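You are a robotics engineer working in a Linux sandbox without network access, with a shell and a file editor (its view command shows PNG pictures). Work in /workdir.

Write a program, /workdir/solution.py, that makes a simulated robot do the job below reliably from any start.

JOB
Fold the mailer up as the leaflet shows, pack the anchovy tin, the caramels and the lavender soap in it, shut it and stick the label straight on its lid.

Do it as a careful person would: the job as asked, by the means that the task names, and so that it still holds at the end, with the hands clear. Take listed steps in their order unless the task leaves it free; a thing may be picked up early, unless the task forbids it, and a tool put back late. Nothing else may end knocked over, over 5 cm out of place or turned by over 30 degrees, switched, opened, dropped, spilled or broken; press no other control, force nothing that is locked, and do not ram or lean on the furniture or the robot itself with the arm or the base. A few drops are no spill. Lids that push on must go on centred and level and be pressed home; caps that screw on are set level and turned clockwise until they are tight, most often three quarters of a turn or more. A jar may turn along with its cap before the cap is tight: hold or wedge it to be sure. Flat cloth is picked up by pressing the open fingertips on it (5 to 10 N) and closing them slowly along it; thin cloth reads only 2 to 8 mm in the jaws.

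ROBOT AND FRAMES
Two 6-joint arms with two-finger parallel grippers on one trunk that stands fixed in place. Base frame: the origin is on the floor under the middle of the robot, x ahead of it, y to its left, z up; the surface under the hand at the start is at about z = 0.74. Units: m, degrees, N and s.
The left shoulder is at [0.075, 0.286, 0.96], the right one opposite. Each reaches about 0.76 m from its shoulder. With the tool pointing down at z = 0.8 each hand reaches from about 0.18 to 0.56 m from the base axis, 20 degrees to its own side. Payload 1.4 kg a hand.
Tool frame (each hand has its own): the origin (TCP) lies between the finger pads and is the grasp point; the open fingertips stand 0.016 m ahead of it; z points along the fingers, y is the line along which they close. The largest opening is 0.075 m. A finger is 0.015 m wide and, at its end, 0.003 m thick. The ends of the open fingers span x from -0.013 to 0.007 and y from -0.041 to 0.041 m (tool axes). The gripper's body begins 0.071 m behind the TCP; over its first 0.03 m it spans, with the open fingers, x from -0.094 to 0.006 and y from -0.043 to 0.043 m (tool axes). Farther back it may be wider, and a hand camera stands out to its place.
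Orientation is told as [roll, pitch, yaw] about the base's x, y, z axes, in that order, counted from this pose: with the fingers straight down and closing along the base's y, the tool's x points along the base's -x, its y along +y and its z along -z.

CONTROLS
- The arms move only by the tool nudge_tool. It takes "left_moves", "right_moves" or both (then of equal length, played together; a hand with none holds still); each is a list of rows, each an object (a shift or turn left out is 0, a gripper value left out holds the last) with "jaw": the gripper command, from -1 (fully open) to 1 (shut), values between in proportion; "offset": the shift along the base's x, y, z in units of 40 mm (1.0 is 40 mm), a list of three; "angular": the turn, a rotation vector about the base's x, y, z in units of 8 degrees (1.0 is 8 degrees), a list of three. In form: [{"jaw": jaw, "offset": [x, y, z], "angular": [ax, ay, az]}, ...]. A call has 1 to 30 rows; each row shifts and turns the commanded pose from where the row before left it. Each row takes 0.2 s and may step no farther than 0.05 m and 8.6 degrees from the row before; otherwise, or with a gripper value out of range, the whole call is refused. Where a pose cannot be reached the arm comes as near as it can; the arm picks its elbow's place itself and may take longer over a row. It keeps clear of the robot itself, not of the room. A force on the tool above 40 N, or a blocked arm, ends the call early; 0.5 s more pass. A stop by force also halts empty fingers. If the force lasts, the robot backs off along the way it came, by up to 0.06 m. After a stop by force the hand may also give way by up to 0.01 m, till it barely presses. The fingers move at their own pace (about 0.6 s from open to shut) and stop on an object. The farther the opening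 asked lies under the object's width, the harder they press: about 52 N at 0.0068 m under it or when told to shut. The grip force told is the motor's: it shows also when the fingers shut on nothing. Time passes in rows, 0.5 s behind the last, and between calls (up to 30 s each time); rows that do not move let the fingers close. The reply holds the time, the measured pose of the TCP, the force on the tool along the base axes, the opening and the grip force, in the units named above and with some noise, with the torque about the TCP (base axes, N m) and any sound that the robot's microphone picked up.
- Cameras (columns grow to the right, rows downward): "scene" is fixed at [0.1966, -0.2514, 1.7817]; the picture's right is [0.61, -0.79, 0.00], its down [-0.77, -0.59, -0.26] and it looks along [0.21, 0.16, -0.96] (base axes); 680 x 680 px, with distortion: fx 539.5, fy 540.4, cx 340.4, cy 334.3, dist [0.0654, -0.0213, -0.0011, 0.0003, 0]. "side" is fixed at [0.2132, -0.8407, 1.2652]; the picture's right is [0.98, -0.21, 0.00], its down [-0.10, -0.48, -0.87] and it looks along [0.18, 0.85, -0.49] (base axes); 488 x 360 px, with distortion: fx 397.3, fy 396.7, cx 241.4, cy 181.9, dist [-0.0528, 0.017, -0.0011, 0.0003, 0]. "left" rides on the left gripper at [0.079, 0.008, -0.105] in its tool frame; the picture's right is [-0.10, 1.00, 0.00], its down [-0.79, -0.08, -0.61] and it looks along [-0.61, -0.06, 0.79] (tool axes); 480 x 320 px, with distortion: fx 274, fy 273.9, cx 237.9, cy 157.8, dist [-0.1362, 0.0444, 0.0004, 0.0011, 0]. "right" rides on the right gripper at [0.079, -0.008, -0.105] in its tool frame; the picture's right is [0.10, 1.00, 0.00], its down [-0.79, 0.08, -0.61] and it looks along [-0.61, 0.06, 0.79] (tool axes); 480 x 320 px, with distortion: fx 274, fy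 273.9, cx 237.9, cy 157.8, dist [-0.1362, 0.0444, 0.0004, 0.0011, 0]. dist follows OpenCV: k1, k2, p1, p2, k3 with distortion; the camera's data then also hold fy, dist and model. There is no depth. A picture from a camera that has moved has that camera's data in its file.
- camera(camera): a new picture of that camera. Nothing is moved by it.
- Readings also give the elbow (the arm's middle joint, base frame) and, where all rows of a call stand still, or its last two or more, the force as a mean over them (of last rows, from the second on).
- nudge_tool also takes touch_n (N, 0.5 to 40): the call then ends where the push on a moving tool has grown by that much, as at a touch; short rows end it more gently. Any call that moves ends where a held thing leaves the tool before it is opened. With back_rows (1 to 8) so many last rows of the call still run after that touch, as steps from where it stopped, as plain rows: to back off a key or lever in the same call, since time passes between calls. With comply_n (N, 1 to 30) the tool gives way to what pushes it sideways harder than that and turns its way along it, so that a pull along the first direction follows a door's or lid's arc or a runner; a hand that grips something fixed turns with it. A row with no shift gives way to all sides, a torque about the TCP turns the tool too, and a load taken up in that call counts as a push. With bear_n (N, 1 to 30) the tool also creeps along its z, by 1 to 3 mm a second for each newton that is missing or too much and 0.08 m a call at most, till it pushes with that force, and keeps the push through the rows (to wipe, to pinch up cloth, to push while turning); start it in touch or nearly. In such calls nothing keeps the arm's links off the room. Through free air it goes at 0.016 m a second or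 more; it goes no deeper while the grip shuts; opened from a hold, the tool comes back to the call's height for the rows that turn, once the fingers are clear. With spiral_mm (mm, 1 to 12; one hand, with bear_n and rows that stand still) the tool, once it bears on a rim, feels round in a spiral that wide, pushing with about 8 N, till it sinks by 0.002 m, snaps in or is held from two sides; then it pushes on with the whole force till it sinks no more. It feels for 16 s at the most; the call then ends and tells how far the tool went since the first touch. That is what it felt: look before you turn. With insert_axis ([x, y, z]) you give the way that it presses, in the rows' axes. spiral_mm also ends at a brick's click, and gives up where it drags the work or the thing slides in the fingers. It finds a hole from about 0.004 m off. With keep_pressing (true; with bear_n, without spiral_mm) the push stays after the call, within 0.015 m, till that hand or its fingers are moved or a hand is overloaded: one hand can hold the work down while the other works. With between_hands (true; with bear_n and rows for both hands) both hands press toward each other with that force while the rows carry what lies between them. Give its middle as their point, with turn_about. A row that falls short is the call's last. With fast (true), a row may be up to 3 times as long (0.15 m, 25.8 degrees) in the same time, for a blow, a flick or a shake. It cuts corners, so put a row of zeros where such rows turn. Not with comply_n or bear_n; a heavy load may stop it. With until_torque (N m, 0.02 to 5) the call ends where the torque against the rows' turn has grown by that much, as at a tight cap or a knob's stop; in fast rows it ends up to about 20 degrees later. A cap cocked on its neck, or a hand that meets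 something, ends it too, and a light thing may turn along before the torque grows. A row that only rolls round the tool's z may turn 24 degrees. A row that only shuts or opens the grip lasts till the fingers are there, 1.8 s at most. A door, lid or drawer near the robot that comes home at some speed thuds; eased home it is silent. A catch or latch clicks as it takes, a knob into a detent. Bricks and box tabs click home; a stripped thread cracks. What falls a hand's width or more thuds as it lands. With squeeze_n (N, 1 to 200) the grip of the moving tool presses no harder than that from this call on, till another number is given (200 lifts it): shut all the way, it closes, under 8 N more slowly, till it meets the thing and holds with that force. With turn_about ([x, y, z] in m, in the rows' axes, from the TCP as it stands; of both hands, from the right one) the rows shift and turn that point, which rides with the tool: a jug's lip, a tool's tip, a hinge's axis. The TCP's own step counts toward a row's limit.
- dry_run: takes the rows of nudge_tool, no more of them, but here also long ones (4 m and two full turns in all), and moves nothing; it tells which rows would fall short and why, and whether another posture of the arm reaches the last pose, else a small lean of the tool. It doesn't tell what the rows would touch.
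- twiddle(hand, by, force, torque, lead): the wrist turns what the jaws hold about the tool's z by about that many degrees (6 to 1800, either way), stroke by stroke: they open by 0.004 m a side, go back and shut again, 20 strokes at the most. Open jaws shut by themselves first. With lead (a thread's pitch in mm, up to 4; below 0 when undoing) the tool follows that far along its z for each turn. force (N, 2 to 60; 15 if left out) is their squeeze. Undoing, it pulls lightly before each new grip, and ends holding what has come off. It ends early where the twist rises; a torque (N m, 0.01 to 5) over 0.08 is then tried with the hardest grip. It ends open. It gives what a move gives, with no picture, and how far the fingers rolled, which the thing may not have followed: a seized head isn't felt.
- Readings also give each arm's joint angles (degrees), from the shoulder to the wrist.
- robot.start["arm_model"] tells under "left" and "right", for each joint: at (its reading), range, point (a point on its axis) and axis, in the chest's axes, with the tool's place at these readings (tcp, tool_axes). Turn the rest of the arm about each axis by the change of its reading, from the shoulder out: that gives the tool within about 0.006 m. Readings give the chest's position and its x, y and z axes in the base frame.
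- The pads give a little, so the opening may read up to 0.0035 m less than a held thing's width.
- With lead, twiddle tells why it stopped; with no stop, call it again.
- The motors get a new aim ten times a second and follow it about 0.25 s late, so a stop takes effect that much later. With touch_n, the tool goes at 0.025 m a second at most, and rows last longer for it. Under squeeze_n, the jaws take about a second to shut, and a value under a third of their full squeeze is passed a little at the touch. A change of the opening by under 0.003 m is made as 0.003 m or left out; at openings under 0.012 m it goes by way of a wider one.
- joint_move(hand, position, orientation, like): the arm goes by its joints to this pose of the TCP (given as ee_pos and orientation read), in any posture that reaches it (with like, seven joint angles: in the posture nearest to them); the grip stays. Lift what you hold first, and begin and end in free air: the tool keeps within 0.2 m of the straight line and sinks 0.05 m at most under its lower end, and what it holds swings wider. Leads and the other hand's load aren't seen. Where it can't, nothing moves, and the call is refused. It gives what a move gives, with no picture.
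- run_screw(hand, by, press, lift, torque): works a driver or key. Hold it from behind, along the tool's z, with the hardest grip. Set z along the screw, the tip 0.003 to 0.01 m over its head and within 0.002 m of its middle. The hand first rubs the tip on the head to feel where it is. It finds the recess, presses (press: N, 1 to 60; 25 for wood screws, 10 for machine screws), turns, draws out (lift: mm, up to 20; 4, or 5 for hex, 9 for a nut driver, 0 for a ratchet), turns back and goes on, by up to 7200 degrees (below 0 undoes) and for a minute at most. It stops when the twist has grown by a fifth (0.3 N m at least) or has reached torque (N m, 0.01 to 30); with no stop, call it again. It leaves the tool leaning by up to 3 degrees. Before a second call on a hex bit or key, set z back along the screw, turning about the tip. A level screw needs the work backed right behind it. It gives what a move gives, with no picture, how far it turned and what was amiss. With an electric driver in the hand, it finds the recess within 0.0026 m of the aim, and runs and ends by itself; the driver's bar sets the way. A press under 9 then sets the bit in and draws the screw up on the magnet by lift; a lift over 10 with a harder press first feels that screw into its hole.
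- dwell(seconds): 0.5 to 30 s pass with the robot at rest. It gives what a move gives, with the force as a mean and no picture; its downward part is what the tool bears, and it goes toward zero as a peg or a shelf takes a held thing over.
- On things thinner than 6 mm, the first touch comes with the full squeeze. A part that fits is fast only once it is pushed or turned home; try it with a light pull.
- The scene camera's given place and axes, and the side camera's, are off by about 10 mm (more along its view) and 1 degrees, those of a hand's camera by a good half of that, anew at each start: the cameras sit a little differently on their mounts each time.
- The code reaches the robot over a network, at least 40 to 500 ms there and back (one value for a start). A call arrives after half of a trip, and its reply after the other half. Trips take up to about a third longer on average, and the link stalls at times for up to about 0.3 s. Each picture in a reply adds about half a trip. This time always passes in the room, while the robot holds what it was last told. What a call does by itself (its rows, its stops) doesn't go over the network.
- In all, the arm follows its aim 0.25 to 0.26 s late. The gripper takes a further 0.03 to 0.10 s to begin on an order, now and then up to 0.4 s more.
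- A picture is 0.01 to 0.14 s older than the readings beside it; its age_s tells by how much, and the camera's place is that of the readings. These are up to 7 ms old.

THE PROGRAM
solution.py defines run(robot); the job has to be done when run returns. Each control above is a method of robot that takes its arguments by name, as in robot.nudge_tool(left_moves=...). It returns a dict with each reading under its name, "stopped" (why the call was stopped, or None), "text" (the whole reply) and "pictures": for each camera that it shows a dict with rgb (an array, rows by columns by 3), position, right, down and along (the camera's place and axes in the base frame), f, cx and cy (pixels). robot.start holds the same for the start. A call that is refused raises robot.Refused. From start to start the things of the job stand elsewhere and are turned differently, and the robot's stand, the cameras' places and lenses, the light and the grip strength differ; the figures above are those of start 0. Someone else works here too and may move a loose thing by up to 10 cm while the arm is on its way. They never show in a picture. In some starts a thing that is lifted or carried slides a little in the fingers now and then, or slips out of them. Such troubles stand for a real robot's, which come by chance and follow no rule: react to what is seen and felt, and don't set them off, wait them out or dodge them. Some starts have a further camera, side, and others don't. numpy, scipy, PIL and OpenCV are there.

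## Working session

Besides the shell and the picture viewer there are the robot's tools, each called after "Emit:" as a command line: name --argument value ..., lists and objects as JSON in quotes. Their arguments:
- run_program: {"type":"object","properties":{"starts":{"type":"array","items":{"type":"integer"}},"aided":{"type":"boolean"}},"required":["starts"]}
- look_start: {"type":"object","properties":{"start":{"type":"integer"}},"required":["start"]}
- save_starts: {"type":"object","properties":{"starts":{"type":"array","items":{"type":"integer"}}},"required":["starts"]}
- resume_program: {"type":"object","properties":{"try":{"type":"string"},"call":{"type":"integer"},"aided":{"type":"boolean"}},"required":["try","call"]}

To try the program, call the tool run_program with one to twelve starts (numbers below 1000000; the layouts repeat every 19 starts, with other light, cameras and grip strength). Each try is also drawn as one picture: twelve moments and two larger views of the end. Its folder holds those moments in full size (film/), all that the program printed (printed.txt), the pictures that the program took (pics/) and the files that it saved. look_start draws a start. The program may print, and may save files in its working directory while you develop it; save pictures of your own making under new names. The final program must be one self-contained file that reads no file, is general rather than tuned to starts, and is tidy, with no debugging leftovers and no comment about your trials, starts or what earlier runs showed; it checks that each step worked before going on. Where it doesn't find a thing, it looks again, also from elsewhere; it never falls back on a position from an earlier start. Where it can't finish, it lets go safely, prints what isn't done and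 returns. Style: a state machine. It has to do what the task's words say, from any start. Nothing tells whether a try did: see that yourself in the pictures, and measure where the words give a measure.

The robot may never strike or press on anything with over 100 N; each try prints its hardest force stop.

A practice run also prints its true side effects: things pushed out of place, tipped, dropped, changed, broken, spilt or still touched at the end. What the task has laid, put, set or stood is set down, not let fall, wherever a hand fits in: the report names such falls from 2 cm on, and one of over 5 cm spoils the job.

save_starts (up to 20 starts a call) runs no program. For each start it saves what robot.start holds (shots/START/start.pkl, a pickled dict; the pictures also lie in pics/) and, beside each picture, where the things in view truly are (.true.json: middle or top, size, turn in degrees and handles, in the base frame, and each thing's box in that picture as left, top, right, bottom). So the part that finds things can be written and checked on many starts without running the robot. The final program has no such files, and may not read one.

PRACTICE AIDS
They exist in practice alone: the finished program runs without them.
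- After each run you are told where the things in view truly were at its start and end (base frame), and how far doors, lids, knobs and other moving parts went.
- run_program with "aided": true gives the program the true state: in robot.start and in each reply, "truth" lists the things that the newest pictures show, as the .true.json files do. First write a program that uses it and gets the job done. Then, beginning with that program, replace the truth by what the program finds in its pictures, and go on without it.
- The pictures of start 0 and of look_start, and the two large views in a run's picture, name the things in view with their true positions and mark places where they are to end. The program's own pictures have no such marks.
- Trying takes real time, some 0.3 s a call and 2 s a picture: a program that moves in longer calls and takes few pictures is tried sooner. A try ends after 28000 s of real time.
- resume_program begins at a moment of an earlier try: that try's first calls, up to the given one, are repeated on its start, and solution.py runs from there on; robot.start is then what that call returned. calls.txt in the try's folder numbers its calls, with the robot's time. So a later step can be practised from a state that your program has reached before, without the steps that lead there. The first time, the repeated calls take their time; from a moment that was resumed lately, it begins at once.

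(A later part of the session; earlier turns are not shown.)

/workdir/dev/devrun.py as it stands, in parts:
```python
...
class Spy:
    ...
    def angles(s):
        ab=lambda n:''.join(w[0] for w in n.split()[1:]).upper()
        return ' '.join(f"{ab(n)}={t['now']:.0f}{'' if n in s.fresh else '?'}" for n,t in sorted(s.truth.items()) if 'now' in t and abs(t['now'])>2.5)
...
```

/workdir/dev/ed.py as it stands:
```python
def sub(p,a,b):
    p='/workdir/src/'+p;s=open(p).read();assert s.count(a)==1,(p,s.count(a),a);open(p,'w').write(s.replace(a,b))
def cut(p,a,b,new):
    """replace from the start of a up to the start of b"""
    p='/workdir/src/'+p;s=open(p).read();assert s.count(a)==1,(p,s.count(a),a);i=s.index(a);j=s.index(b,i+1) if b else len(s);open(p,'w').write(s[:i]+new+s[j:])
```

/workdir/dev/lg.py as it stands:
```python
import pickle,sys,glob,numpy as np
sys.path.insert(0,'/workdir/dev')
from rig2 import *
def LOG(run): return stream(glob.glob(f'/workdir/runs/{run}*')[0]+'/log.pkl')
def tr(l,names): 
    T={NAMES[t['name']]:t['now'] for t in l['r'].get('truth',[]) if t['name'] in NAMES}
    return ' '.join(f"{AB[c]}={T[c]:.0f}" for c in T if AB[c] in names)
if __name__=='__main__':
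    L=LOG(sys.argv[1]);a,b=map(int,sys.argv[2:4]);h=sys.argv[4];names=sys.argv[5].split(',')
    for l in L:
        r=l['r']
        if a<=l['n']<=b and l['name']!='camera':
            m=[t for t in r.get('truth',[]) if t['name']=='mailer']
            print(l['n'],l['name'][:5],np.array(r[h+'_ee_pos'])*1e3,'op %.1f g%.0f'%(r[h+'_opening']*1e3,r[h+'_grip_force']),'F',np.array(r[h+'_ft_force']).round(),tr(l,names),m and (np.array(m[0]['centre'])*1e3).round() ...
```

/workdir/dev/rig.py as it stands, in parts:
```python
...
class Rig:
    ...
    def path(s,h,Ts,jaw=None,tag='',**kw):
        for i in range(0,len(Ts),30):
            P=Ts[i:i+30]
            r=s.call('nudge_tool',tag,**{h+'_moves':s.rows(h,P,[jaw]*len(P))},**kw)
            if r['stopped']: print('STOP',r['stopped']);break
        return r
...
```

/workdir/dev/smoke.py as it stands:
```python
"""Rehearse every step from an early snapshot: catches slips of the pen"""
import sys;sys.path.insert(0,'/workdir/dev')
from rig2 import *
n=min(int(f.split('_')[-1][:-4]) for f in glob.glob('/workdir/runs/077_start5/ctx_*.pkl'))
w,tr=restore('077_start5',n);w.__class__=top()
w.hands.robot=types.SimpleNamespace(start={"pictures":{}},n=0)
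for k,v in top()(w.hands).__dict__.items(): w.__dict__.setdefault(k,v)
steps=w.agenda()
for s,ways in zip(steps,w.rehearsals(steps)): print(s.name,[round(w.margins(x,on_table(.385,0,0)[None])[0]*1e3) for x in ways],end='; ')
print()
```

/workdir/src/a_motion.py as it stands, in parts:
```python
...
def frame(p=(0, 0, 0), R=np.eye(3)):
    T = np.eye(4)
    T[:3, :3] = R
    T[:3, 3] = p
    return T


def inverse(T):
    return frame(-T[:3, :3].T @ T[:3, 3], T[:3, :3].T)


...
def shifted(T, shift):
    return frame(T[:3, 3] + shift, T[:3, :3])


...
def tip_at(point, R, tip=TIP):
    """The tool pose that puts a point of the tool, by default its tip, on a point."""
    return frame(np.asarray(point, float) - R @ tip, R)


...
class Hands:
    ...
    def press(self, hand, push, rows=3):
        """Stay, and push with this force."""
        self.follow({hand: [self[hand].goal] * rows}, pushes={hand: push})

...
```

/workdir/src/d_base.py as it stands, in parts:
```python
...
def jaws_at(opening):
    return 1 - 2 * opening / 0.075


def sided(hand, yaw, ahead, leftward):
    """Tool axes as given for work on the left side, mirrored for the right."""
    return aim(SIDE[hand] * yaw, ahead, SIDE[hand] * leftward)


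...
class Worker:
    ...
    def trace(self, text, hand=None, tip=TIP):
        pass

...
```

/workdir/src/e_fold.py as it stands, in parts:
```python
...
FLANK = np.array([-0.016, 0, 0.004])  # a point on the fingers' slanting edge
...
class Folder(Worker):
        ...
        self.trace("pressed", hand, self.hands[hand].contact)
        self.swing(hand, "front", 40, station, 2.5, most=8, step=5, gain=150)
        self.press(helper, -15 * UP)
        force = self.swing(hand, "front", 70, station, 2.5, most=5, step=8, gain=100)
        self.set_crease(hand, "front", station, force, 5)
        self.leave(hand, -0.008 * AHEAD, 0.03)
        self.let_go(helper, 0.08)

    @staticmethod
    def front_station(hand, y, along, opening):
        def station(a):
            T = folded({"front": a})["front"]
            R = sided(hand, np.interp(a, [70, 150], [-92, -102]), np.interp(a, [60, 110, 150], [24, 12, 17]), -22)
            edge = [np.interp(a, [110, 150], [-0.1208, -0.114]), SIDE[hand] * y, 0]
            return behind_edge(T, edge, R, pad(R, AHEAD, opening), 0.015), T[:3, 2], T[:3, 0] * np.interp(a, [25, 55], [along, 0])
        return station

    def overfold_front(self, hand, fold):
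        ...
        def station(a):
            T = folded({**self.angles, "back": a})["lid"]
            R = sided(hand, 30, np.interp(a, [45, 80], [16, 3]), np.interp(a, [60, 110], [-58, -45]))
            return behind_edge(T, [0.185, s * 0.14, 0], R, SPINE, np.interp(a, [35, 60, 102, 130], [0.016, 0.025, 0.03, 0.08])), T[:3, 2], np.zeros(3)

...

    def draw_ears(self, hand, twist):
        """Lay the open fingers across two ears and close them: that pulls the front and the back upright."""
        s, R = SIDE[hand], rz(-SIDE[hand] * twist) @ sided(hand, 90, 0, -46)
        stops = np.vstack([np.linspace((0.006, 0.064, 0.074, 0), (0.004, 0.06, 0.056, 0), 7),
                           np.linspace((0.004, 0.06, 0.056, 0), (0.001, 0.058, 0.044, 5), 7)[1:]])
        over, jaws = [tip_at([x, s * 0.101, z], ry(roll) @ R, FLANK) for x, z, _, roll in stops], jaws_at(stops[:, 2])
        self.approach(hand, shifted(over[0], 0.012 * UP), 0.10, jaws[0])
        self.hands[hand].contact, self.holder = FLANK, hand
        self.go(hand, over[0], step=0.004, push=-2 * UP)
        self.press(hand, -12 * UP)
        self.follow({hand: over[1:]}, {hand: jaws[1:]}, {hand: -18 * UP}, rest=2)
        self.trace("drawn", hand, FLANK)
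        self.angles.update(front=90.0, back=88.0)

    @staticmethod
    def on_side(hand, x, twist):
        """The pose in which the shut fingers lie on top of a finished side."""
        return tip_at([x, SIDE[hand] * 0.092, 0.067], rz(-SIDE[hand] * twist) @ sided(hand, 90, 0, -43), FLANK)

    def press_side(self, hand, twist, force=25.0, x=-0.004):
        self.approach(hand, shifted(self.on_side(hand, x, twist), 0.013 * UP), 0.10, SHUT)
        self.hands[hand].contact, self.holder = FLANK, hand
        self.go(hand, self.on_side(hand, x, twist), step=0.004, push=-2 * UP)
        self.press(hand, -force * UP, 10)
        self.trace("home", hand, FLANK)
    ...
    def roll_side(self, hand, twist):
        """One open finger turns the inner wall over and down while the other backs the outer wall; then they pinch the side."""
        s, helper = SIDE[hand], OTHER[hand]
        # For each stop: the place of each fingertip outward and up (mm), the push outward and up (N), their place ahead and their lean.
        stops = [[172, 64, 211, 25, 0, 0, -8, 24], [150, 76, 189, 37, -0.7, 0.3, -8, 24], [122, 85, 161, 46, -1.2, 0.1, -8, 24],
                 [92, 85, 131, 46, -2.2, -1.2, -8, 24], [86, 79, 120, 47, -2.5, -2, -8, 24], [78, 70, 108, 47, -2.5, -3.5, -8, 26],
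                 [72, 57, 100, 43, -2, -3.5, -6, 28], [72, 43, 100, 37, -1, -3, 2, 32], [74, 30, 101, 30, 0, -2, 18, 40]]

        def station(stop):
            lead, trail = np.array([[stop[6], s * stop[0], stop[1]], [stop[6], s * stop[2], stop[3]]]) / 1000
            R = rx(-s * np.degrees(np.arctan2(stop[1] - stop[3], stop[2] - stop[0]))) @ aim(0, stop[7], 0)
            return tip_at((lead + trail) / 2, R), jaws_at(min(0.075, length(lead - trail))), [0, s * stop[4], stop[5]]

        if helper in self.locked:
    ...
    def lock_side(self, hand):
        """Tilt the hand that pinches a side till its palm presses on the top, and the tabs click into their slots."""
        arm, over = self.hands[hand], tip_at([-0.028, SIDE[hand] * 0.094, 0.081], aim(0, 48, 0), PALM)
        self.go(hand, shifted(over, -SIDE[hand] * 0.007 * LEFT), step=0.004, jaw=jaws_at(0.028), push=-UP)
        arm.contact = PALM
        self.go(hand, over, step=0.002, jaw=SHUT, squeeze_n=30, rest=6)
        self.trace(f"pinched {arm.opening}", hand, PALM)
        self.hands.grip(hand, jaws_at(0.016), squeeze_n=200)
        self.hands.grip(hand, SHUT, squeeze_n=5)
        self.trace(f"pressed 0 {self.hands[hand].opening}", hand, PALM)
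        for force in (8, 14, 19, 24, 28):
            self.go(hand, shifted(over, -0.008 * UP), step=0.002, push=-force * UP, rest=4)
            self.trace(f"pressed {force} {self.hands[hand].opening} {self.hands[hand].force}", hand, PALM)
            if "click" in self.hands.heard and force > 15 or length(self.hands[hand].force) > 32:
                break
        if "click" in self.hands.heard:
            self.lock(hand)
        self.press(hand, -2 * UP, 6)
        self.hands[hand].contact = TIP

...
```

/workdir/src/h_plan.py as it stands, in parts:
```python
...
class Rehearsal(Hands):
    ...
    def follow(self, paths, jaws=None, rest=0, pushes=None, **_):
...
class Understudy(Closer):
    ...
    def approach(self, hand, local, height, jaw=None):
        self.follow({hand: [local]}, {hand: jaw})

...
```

```bash
cd /workdir; r=$(ls runs | tail -1); echo $r; grep -E "drawn|pressed|pinched|rolled|SEE mailer" runs/$r/trace.txt | cut -c1-150; python dev/lg.py $r 563 590 right RT,RI,RO,F,B 2>&1 | cut -c1-130
```

```text
083_start5
  [554] SEE mailer  384 -1 y0.9 err -7 6 0.9 F=82(81) B=76(75) LFE=86(84) LBE=86(84) LW=4(5) RFE=84 RBE=84 RO=37 RT=14 RI=16(28) 0.2s
  [557] drawn l [ -0.9 100.9  56.2] miss [1.9 0.1 1.8] felt [  0.6   0.2 -17.4]
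  [561] SEE mailer  383 -1 y1.2 err -7 6 1.2 B=89(92) LW=4(-4) RT=14(1) RI=15(28) 1.1s
  [563] rolled [150, 76, 189, 37] 0.0548 r [  -8.8 -168.2   56.7] miss [ 0.8 -1.3 -0.2] felt [ 0.   0.6 -0.4]
  [564] rolled [122, 85, 161, 46] 0.0548 r [  -7.7 -139.7   66.5] miss [-0.3 -1.8 -1. ] felt [-0.2  0.5  0.2]
  [565] rolled [92, 85, 131, 46] 0.0548 r [  -8.1 -111.6   66.9] miss [ 0.1  0.1 -1.4] felt [ 0.7  3.4 -2.9]
  [566] rolled [86, 79, 120, 47] 0.0468 r [  -7.9 -102.5   65.6] miss [-0.1 -0.5 -2.6] felt [ 1.   4.6 -5.7]
  [567] rolled [78, 70, 108, 47] 0.0366 r [ -7.2 -90.5  62.5] miss [-0.8 -2.5 -4. ] felt [ 0.5  2.7 -4.8]
  [568] rolled [72, 57, 100, 43] 0.0308 r [ -7.1 -87.2  55.6] miss [ 1.1  1.2 -5.6] felt [ 0.9  3.  -4.2]
  [569] rolled [72, 43, 100, 37] 0.0284 r [ -1.2 -85.3  40.6] miss [ 3.2 -0.7 -0.6] felt [ 1.5  1.4 -5.3]
  [570] rolled [74, 30, 101, 30] 0.0276 r [  6.8 -85.9  27.2] miss [11.2 -1.6  2.8] felt [ 2.8 -0.5 -3.6]
  [572] pinched 0.009 r [-34.3 -97.   76.7] miss [6.3 3.  4.3] felt [ 1.7  0.2 -1. ]
  [574] pressed 0 0.0118 r [-32.  -96.2  78. ] miss [4.  2.2 3. ] felt [ 0.3 -0.2  0.1]
  [575] pressed 8 0.0112 [-4.8 -2.1 17.3] r [-32.1 -97.1  75.6] miss [ 4.1  3.1 -2.6] felt [  3.    1.1 -11.9]
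  [576] pressed 14 0.0094 [-7.1 -0.2 23.8] r [-32.4 -98.   75. ] miss [ 4.4  4.  -2. ] felt [  3.1   1.3 -18.4]
  [577] pressed 19 0.0096 [-4.3 -0.2 27. ] r [-33.2 -98.8  73.2] miss [ 5.2  4.8 -0.2] felt [  2.7   1.3 -22.7]
  [578] pressed 24 0.0096 [-5.  -0.1 30.6] r [ -35.6 -101.    70. ] miss [7.6 7.  3. ] felt [  2.3   1.3 -26.6]
  [579] pressed 28 0.0096 [-6.  -1.4 33.2] r [ -36.7 -101.7   69.1] miss [8.7 7.7 3.9] felt [  2.7   1.5 -31.1]
  [594] SEE mailer  392 -4 y5.5 err -8 6 1.5 B=86 LW=1(-1) RO=51(52) RT=33(36) RI=73(73) 0.3s
  [594] SEE mailer  392 -4 y5.5 err -8 6 1.5 L=-2 RT=39(36) 0.3s
563 nudge [ 379.2 -184.6  801.7] op 54.8 g0 F [ 5. -2. -3.] RI=28 RT=1 RO=52 [390.  -7. 741.] 
564 nudge [ 380.6 -156.6  810.9] op 54.8 g0 F [ 4. -2. -3.] RT=2 RI=28 RO=72 [390.  -7. 742.] 
565 nudge [ 380.2 -128.9  810.2] op 54.8 g0 F [ 1. -5.  5.] RT=6 RI=38 RO=87 [390.  -7. 741.] 
566 nudge [ 380.4 -119.8  809. ] op 46.8 g0 F [-5. -6.  4.] RT=10 RO=90 RI=47 [390.  -7. 741.] 
567 nudge [ 380.7 -107.2  807.1] op 36.6 g0 F [-0. -5.  1.] RT=29 RI=60 RO=90 [390.  -7. 741.] 
568 nudge [ 379.7 -102.5  801.7] op 30.8 g1 F [-3. -3.  3.] RT=22 RI=99 RO=88 [390.  -6. 741.] 
569 nudge [384.4 -98.8 787.8] op 28.4 g1 F [-4. -5.  5.] RI=118 RT=27 RO=90 [390.  -6. 741.] 
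570 nudge [391.6 -97.1 774.8] op 27.6 g3 F [-6. -4.  6.] RI=128 RO=90 RT=28 [390.  -6. 741.] 
571 nudge [412.8 -99.3 767.2] op 27.6 g2 F [-1. -0.  6.] RI=127 RO=90 RT=32 [399. -10. 741.] 
572 nudge [ 415.7 -109.1  764.9] op 9.0 g28 F [ 1.  4. -1.] RO=90 RI=122 RT=57 [399. -10. 741.] 
573 nudge [ 417.9 -106.1  766.5] op 16.0 g1 F [ 1.  4. -3.] RO=90 RI=120 RT=52 [399. -10. 742.] 
574 nudge [ 418.6 -107.8  766.8] op 11.8 g5 F [1. 1. 0.] RO=90 RI=122 RT=54 [399. -10. 742.] 
575 nudge [ 418.2 -109.2  763.7] op 11.2 g3 F [-5. -2. 17.] RO=90 RI=120 RT=58 [399. -10. 741.] 
576 nudge [ 417.9 -110.1  763.1] op 9.4 g6 F [-7. -0. 24.] RO=90 RI=119 RT=60 [399. -10. 741.] 
577 nudge [ 416.8 -111.2  761.1] op 9.6 g6 F [-4. -0. 27.] RO=90 RI=118 RT=61 [399. -10. 741.] 
578 nudge [ 413.9 -113.9  757.4] op 9.6 g6 F [-5. -0. 31.] RO=90 RI=117 RT=63 [399. -10. 741.] 
579 nudge [ 412.6 -114.9  756.4] op 9.6 g7 F [-6. -1. 33.] RO=90 RI=115 RT=65 [399. -10. 741.] 
580 nudge [ 419.4 -109.4  763.5] op 9.6 g6 F [-7. -1. 13.] RO=90 RI=115 RT=65 [399. -10. 741.] 
581 nudge [ 421.9 -105.5  764.8] op 29.6 g0 F [-4. -1.  8.] RO=89 RI=104 RT=60 [400. -10. 741.] 
582 nudge [ 381.3 -160.4  809.8] op 39.6 g0 F [-1.  1. -3.] RT=46 RO=86 RI=88 [400. -10. 741.] 
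583 nudge [ 380.2 -160.2  809.8] op 39.6 g0 F [-1.  2. -4.] RT=36 RI=73 RO=52 [399. -10. 742.] 
584 nudge [ 380.4 -160.3  810. ] op 39.6 g0 F [-2.  2. -4.] RT=36 RI=73 RO=52 [400. -10. 741.] 
585 nudge [ 380.6 -160.3  810.1] op 39.6 g0 F [-2.  2. -4.] RT=36 RI=73 RO=52 [400. -10. 741.] 
586 joint [ 380.7 -160.3  810.3] op 39.6 g0 F [-0.  2. -3.] RT=36 RI=73 RO=52 [400. -10. 741.] 
587 nudge [ 381.4 -160.3  811.1] op 39.6 g0 F [-2.  1. -3.] RT=36 RI=73 RO=52 F=83 B=85 [400. -10. 741.] 
588 nudge [ 384.6 -160.   847.5] op 39.6 g0 F [-1.  1. -4.] RT=36 RI=73 RO=52 F=83 B=85 [400. -10. 741.] 
589 joint [ 382.9 -160.2  847.1] op 39.6 g0 F [-2.  1. -5.] RT=36 RI=73 RO=52 F=83 B=85 [400. -10. 741.] 
590 nudge [ 313.9 -261.5  913.8] op 39.6 g0 F [-0. -0. -4.] RT=36 RI=73 RO=52 [400. -10. 741.] 
```

```bash
cd /workdir; python - <<'EOF'
import sys; sys.path.insert(0,'dev')
from ed import *
cut('e_fold.py','''    def draw_ears(self, hand, twist):''','''    @staticmethod
    def on_side''','''    def draw_ears(self, hand, twist):
        """Lay the fingers across the top edge of an ear and draw it to the middle: that pulls its wall upright.

        The hand stays on the back ear, and holds the mailer down by it.
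        """
        s, R = SIDE[hand], rz(-SIDE[hand] * twist) @ sided(hand, 90, 0, -46)
        # For each stroke: the push, and its ends as the place ahead and up, the opening and the roll toward the back.
        strokes = [(8, (-0.046, 0.063, 0.0, 0), (-0.029, 0.059, 0.0, 0)), (18, (0.006, 0.065, 0.074, 2), (0.001, 0.058, 0.044, 5))]
        for force, first, last in strokes[int(self.angles["front"] > 87):]:
            stops = np.linspace(first, last, 11)
            over, jaws = [tip_at([x, s * 0.101, z], ry(roll) @ R, FLANK) for x, z, _, roll in stops], jaws_at(stops[:, 2])
            if self.hands[hand].contact is FLANK:
                self.go(hand, frame(0.012 * UP) @ inverse(self.box) @ self.hands[hand].goal, step=0.004)
                self.go(hand, shifted(over[0], 0.012 * UP), step=0.01, jaw=jaws[0], rest=2, free=True)
            else:
                self.approach(hand, shifted(over[0], 0.012 * UP), 0.10, jaws[0])
            self.hands[hand].contact, self.holder = FLANK, hand
            self.go(hand, over[0], step=0.004, push=-2 * UP)
            self.press(hand, -0.7 * force * UP)
            self.follow({hand: over[1:]}, {hand: jaws[1:]}, {hand: -force * UP}, rest=2)
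            self.trace("drawn", hand, FLANK)
        self.angles.update(front=max(self.angles["front"], 87.0), back=91.0)

''')
cut('e_fold.py','''                 [92, 85, 131, 46, -2.2''','''        def station(stop):''','''                 [92, 85, 131, 46, -2.2, -1.2, -8, 24], [86, 79, 122, 48, -3, -2.5, -8, 24], [79, 70, 116, 46, -4.5, -4.5, -8, 24],
                 [73, 58, 112, 42, -3, -6, -8, 26], [71, 45, 108, 37, -1, -5, -6, 28], [73, 32, 103, 32, 0, -3, 4, 34]]

''')
sub('e_fold.py','''        self.go(hand, shifted(over, -SIDE[hand] * 0.007 * LEFT), step=0.004, jaw=jaws_at(0.028), push=-UP)''','''        self.go(hand, shifted(over, -SIDE[hand] * 0.01 * LEFT), step=0.004, jaw=jaws_at(0.038), push=-UP)''')
EOF
python dev/smoke.py | cut -c1-20
cat > dev/rl.sh <<'EOF'
#!/bin/bash
cd /workdir; r=$(ls runs | tail -1); echo $r $(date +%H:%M); grep -E "drawn|pressed|pinched|rolled|SEE mailer|!!|Error" runs/$r/trace.txt | cut -c1-130
python dev/lg.py $r $1 $2 ${3:-right} ${4:-RT,RI,RO,F,B} 2>&1 | cut -c1-125
EOF
chmod +x dev/*.sh
```

```text
crease the front and
```

Emit:
resume_program --try "077_start5" --call 549 --aided true

```text
start 5: the program ran to its end; ended at 983 s after 51 calls; force stops 0; side effects: none; picture: runs/084_start5/film.png
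truly, at the start (base frame, m): mailer middle [0.387, -0.059, 0.741], turned -102.0 degrees; anchovy tin middle [0.393, 0.273, 0.749], turned -74.0 degrees; mailer inside top [0.391, -0.06, 0.743], turned -102.0 degrees; caramels middle [0.613, 0.199, 0.749], turned 107.0 degrees; lavender soap middle [0.326, -0.37, 0.749], turned 77.0 degrees; label middle [0.448, -0.416, 0.815], turned -95.0 degrees; mailer left front ear middle [0.326, 0.078, 0.741], turned to -0.0 degrees (shut 90.0, open 0.0); mailer front wall middle [0.299, -0.04, 0.741], turned to 0.0 degrees (shut 90.0, open 0.0); mailer left outer wall middle [0.415, 0.068, 0.741], turned to -0.0 degrees (shut 90.0, open 0.0); mailer right front ear middle [0.274, -0.159, 0.741], turned to -0.0 degrees (shut 90.0, open 0.0); mailer left wall top middle [0.422, 0.102, 0.741], turned to 0.0 degrees (shut 90.0, open 0.0); mailer right outer wall middle [0.359, -0.186, 0.741], turned to -0.0 degrees (shut 90.0, open 0.0); mailer right wall top middle [0.352, -0.22, 0.741], turned to 0.0 degrees (shut 90.0, open 0.0); mailer left inner wall middle [0.429, 0.135, 0.741], turned to 0.0 degrees (shut 90.0, open 0.0); mailer right inner wall middle [0.345, -0.254, 0.741], turned to 0.0 degrees (shut 90.0, open 0.0); mailer right back ear middle [0.448, -0.197, 0.741], turned to 0.0 degrees (shut 90.0, open 0.0)
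truly, at the end (base frame, m): mailer middle [0.396, -0.009, 0.741], turned -87.0 degrees; anchovy tin middle [0.344, 0.448, 0.749], turned -74.0 degrees; mailer inside top [0.4, -0.009, 0.743], turned -87.0 degrees; caramels middle [0.613, 0.199, 0.749], turned 107.0 degrees; lavender soap middle [0.326, -0.37, 0.749], turned 77.0 degrees; label middle [0.448, -0.416, 0.815], turned -95.0 degrees; mailer right wall top middle [0.402, -0.146, 0.795], turned to 37.0 degrees (shut 90.0, open 0.0); mailer left inner wall middle [0.387, 0.19, 0.742], turned to 0.2 degrees (shut 90.0, open 0.0); mailer right inner wall middle [0.401, -0.116, 0.806], turned to 76.7 degrees (shut 90.0, open 0.0); mailer left wall top middle [0.389, 0.156, 0.742], turned to 0.4 degrees (shut 90.0, open 0.0); mailer left lid wing middle [0.462, 0.105, 0.862], turned to -1.2 degrees (shut 90.0, open 0.0); mailer right front ear middle [0.365, -0.108, 0.774], turned to 83.3 degrees (shut 90.0, open 0.0); mailer left front ear middle [0.356, 0.087, 0.774], turned to 83.8 degrees (shut 90.0, open 0.0); mailer right outer wall middle [0.401, -0.127, 0.766], turned to 51.8 degrees (shut 90.0, open 0.0); mailer right lid wing middle [0.472, -0.116, 0.862], turned to -1.5 degrees (shut 90.0, open 0.0); mailer left outer wall middle [0.39, 0.121, 0.742], turned to 0.0 degrees (shut 90.0, open 0.0)
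truly, parts that move: mailer left front ear turns from 90 (shut) to 0 (open) degrees: -0 at the start, -0 to 89.8 on the way, 83.8 at the end; mailer front wall turns from 90 (shut) to 0 (open) degrees: 0 at the start, 0 to 92.3 on the way, 85.2 at the end; mailer left outer wall turns from 90 (shut) to 0 (open) degrees: -0 at the start, -0 to -0 on the way, 0 at the end; mailer right front ear turns from 90 (shut) to 0 (open) degrees: -0 at the start, -0 to 90.1 on the way, 83.3 at the end; mailer left wall top turns from 90 (shut) to 0 (open) degrees: 0 at the start, 0 to 0.4 on the way, 0.4 at the end; mailer right outer wall turns from 90 (shut) to 0 (open) degrees: -0 at the start, -0 to 90.5 on the way, 51.8 at the end; mailer right wall top turns from 90 (shut) to 0 (open) degrees: 0 at the start, 0 to 68.1 on the way, 37 at the end; mailer left inner wall turns from 90 (shut) to 0 (open) degrees: 0 at the start, 0 to 0.2 on the way, 0.2 at the end
```

```bash
cd /workdir; dev/rl.sh 556 587
```

```text
084_start5 13:30
  [554] SEE mailer  384 -1 y0.9 err -7 6 0.9 F=82(81) B=76(75) LFE=85(84) LBE=84(84) LW=4(5) RFE=84 RBE=84 RO=37 RT=15 RI=16(28) 0
  [557] drawn l [-38.  101.1  58.5] miss [ 9.  -0.1  0.5] felt [ 1.9 -1.3 -9.6]
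  [562] drawn l [  1.3 102.5  56. ] miss [-0.3 -1.5  2. ] felt [  0.8  -0.9 -17.7]
  [566] SEE mailer  382 -0 y0.9 err -8 6 0.9 F=88(87) B=92(92) LW=4(-6) RT=14(1) RI=15(28) 0.2s
  [569] rolled [150, 76, 189, 37] 0.0548 r [  -7.7 -166.3   58.8] miss [-0.3 -3.2 -2.3] felt [-0.4 -0.7  0.7]
  [570] rolled [122, 85, 161, 46] 0.0548 r [  -7.2 -139.    67.8] miss [-0.8 -2.5 -2.3] felt [-0.2  0.4 -0.1]
  [571] rolled [92, 85, 131, 46] 0.0548 r [  -8.  -110.7   67.1] miss [ 0.  -0.8 -1.6] felt [ 0.5  3.2 -3.3]
  [572] rolled [86, 79, 122, 48] 0.0492 r [  -8.3 -102.5   66.5] miss [ 0.3 -1.5 -3. ] felt [ 0.3  3.7 -4.7]
  [573] rolled [79, 70, 116, 46] 0.0428 r [ -7.1 -89.1  63.5] miss [-0.9 -8.4 -5.5] felt [-0.3  2.4 -4.8]
  [574] rolled [73, 58, 112, 42] 0.0424 r [ -8.8 -83.6  52.2] miss [ 0.8 -8.9 -2.2] felt [-1.1 -0.3 -1.7]
  [575] rolled [71, 45, 108, 37] 0.0366 r [ -8.7 -82.8  39.1] miss [ 2.7 -6.7  1.9] felt [-0.5 -0.9 -2.1]
  [576] rolled [73, 32, 103, 32] 0.0298 r [ -4.4 -84.8  26.4] miss [ 8.4 -3.2  5.6] felt [ 0.8 -1.  -1.9]
  [578] pinched 0.01 r [-32.8 -95.9  77.5] miss [4.8 1.9 3.5] felt [ 0.6 -0.3  0. ]
  [580] pressed 0 0.0126 r [-31.2 -95.3  78.6] miss [3.2 1.3 2.4] felt [-0.5 -0.6  0.9]
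  [581] pressed 8 0.0092 [-5.4 -1.7 16.9] r [-31.3 -97.1  75.6] miss [ 3.3  3.1 -2.6] felt [  2.4   1.  -11.5]
  [582] pressed 14 0.0092 [-5.3 -2.  22.5] r [-31.8 -97.5  75.1] miss [ 3.8  3.5 -2.1] felt [  2.5   1.1 -17.8]
  [583] pressed 19 0.0092 [-4.1 -1.8 26.6] r [-32.1 -98.2  73.5] miss [ 4.1  4.2 -0.5] felt [  2.    1.1 -21.9]
  [584] pressed 24 0.0092 [-4.8 -0.7 30.2] r [ -35.2 -100.5   69.7] miss [7.2 6.5 3.3] felt [  1.7   1.1 -26. ]
  [585] pressed 28 0.0092 [-5.7 -2.3 34.2] r [ -36.  -101.3   68.7] miss [8.  7.3 4.3] felt [  2.1   1.3 -30.7]
  [600] SEE mailer  389 -2 y3.8 err -7 7 0.8 F=86(85) B=85 LW=1(-1) RO=52(52) RT=32(37) RI=73(77) 0.3s
  [600] SEE mailer  389 -2 y3.7 err -7 7 0.7 L=-2 LBE=81 RT=44(37) RI=71(77) 0.3s
556 nudge [ 315.4 -264.1  916.2] op 30.4 g0 F [ 1.  0. -3.] F=84 B=75 RI=28 [391.  -7. 742.] 
557 nudge [ 315.7 -264.2  916.6] op 30.4 g0 F [ 0.  1. -4.] F=92 B=75 RI=28 [391.  -7. 741.] 
558 nudge [ 315.9 -264.2  916.8] op 30.4 g0 F [ 1.  1. -2.] F=87 B=75 RI=28 [391.  -7. 741.] 
559 nudge [ 316.1 -264.3  917. ] op 30.4 g0 F [-0.  2. -3.] B=75 F=87 RI=28 [391.  -7. 741.] 
560 nudge [ 316.2 -264.4  917.1] op 30.4 g0 F [ 0.  1. -3.] B=75 F=87 RI=28 [391.  -7. 742.] 
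561 nudge [ 316.4 -264.5  917.4] op 30.4 g0 F [ 2.  3. -2.] B=76 F=87 RI=28 [391.  -7. 741.] 
562 nudge [ 316.6 -264.6  917.7] op 30.4 g0 F [ 1.  1. -2.] B=92 F=87 RI=28 [390.  -6. 742.] 
563 joint [ 316.7 -264.6  917.8] op 30.4 g0 F [-0.  0. -2.] B=92 F=87 RI=28 [390.  -6. 742.] 
564 nudge [ 378.4 -242.3  810.9] op 74.8 g0 F [-1.  0.  1.] RI=28 RT=1 B=92 F=87 [390.  -6. 742.] 
567 nudge [ 378.2 -241.4  811.2] op 74.8 g0 F [ 6. -2. -3.] RI=28 RT=1 B=92 F=87 [390.  -6. 742.] 
568 nudge [ 378.5 -206.6  790.9] op 74.8 g0 F [ 1. -2.  2.] RI=28 RT=1 RO=40 B=92 [390.  -6. 742.] 
569 nudge [ 379.  -182.   803.6] op 54.8 g0 F [ 4. -2. -2.] RI=28 RT=1 RO=53 [390.  -6. 742.] 
570 nudge [ 379.9 -155.1  812. ] op 54.8 g0 F [ 6. -2. -3.] RT=2 RI=29 RO=72 [390.  -6. 742.] 
571 nudge [ 379.3 -127.2  810.3] op 54.8 g0 F [-1. -5.  5.] RT=7 RI=40 RO=87 [390.  -6. 741.] 
572 nudge [ 379.1 -118.7  811. ] op 49.2 g0 F [-2. -5. -0.] RT=10 RI=47 RO=90 [390.  -6. 741.] 
573 nudge [ 380.  -104.9  809. ] op 42.8 g0 F [ 0. -4.  0.] RT=23 RI=64 RO=90 [390.  -6. 741.] 
574 nudge [377.3 -97.9 798.9] op 42.4 g0 F [-3. -4.  2.] RT=23 RI=90 RO=90 [390.  -6. 741.] 
575 nudge [376.8 -95.7 787.2] op 36.6 g0 F [-4. -3.  4.] RI=114 RT=22 RO=90 F=85 [390.  -6. 741.] 
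576 nudge [380.2 -95.7 775.4] op 29.8 g0 F [-5. -4.  2.] RI=133 RO=90 RT=20 F=85 [390.  -6. 741.] 
577 nudge [410.6 -93.  765.8] op 38.0 g1 F [-1.  0.  6.] RI=132 RO=90 RT=17 B=92 [394.  -8. 741.] 
578 nudge [ 416.8 -107.2  766.2] op 10.0 g22 F [ 0.  2. -2.] RO=90 RI=125 RT=52 [395.  -9. 742.] 
579 nudge [ 418.4 -104.8  767.6] op 16.0 g1 F [ 2.  3. -3.] RI=123 RO=90 RT=48 [396.  -9. 742.] 
580 nudge [ 418.8 -106.   767.6] op 12.6 g8 F [0. 2. 1.] RO=90 RI=124 RT=50 [396.  -9. 742.] 
581 nudge [ 418.2 -108.6  764. ] op 9.2 g8 F [-5. -2. 17.] RO=90 RI=120 RT=59 [396.  -9. 741.] 
582 nudge [ 417.7 -109.1  763.5] op 9.2 g8 F [-5. -2. 22.] RO=90 RI=119 RT=61 [396.  -9. 741.] 
583 nudge [ 417.2 -110.   761.6] op 9.2 g8 F [-4. -2. 27.] RO=90 RI=118 RT=62 [396.  -9. 741.] 
584 nudge [ 413.5 -112.8  757.3] op 9.2 g8 F [-5. -1. 30.] RO=90 RI=116 RT=64 [396.  -9. 741.] 
585 nudge [ 412.6 -113.9  756.3] op 9.2 g8 F [-6. -2. 34.] RO=90 RI=112 RT=67 [396.  -9. 741.] 
586 nudge [ 419.5 -108.5  763.9] op 9.4 g9 F [-5. -2. 14.] RO=90 RI=112 RT=68 [396.  -9. 741.] 
587 nudge [ 421.7 -104.   765.1] op 30.4 g0 F [-4.  0.  8.] RO=89 RI=102 RT=61 B=91 [396.  -9. 741.] 
```

```bash
cd /workdir; cat solution.py; wc -l src/*.py; ls runs | tail -20
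```

```text
import sys; sys.path.insert(0,'/workdir/dev')
from rig2 import *
def run(robot):
    w,spy=begin(robot,'077_start5',549); drive(w,most=1)
   456 src/a_motion.py
    71 src/b_mailer.py
   124 src/c_room.py
   408 src/c_sight.py
   302 src/d_base.py
   406 src/e_fold.py
   152 src/f_pack.py
   173 src/g_lid.py
   235 src/h_plan.py
   150 src/z_job.py
  2477 total
076_start9
077_start0
077_start1
077_start11
077_start13
077_start2
077_start3
077_start4
077_start5
077_start6
077_start7
077_start8
077_start9
078_start5
079_start5
080_start5
081_start5
082_start5
083_start5
084_start5
```

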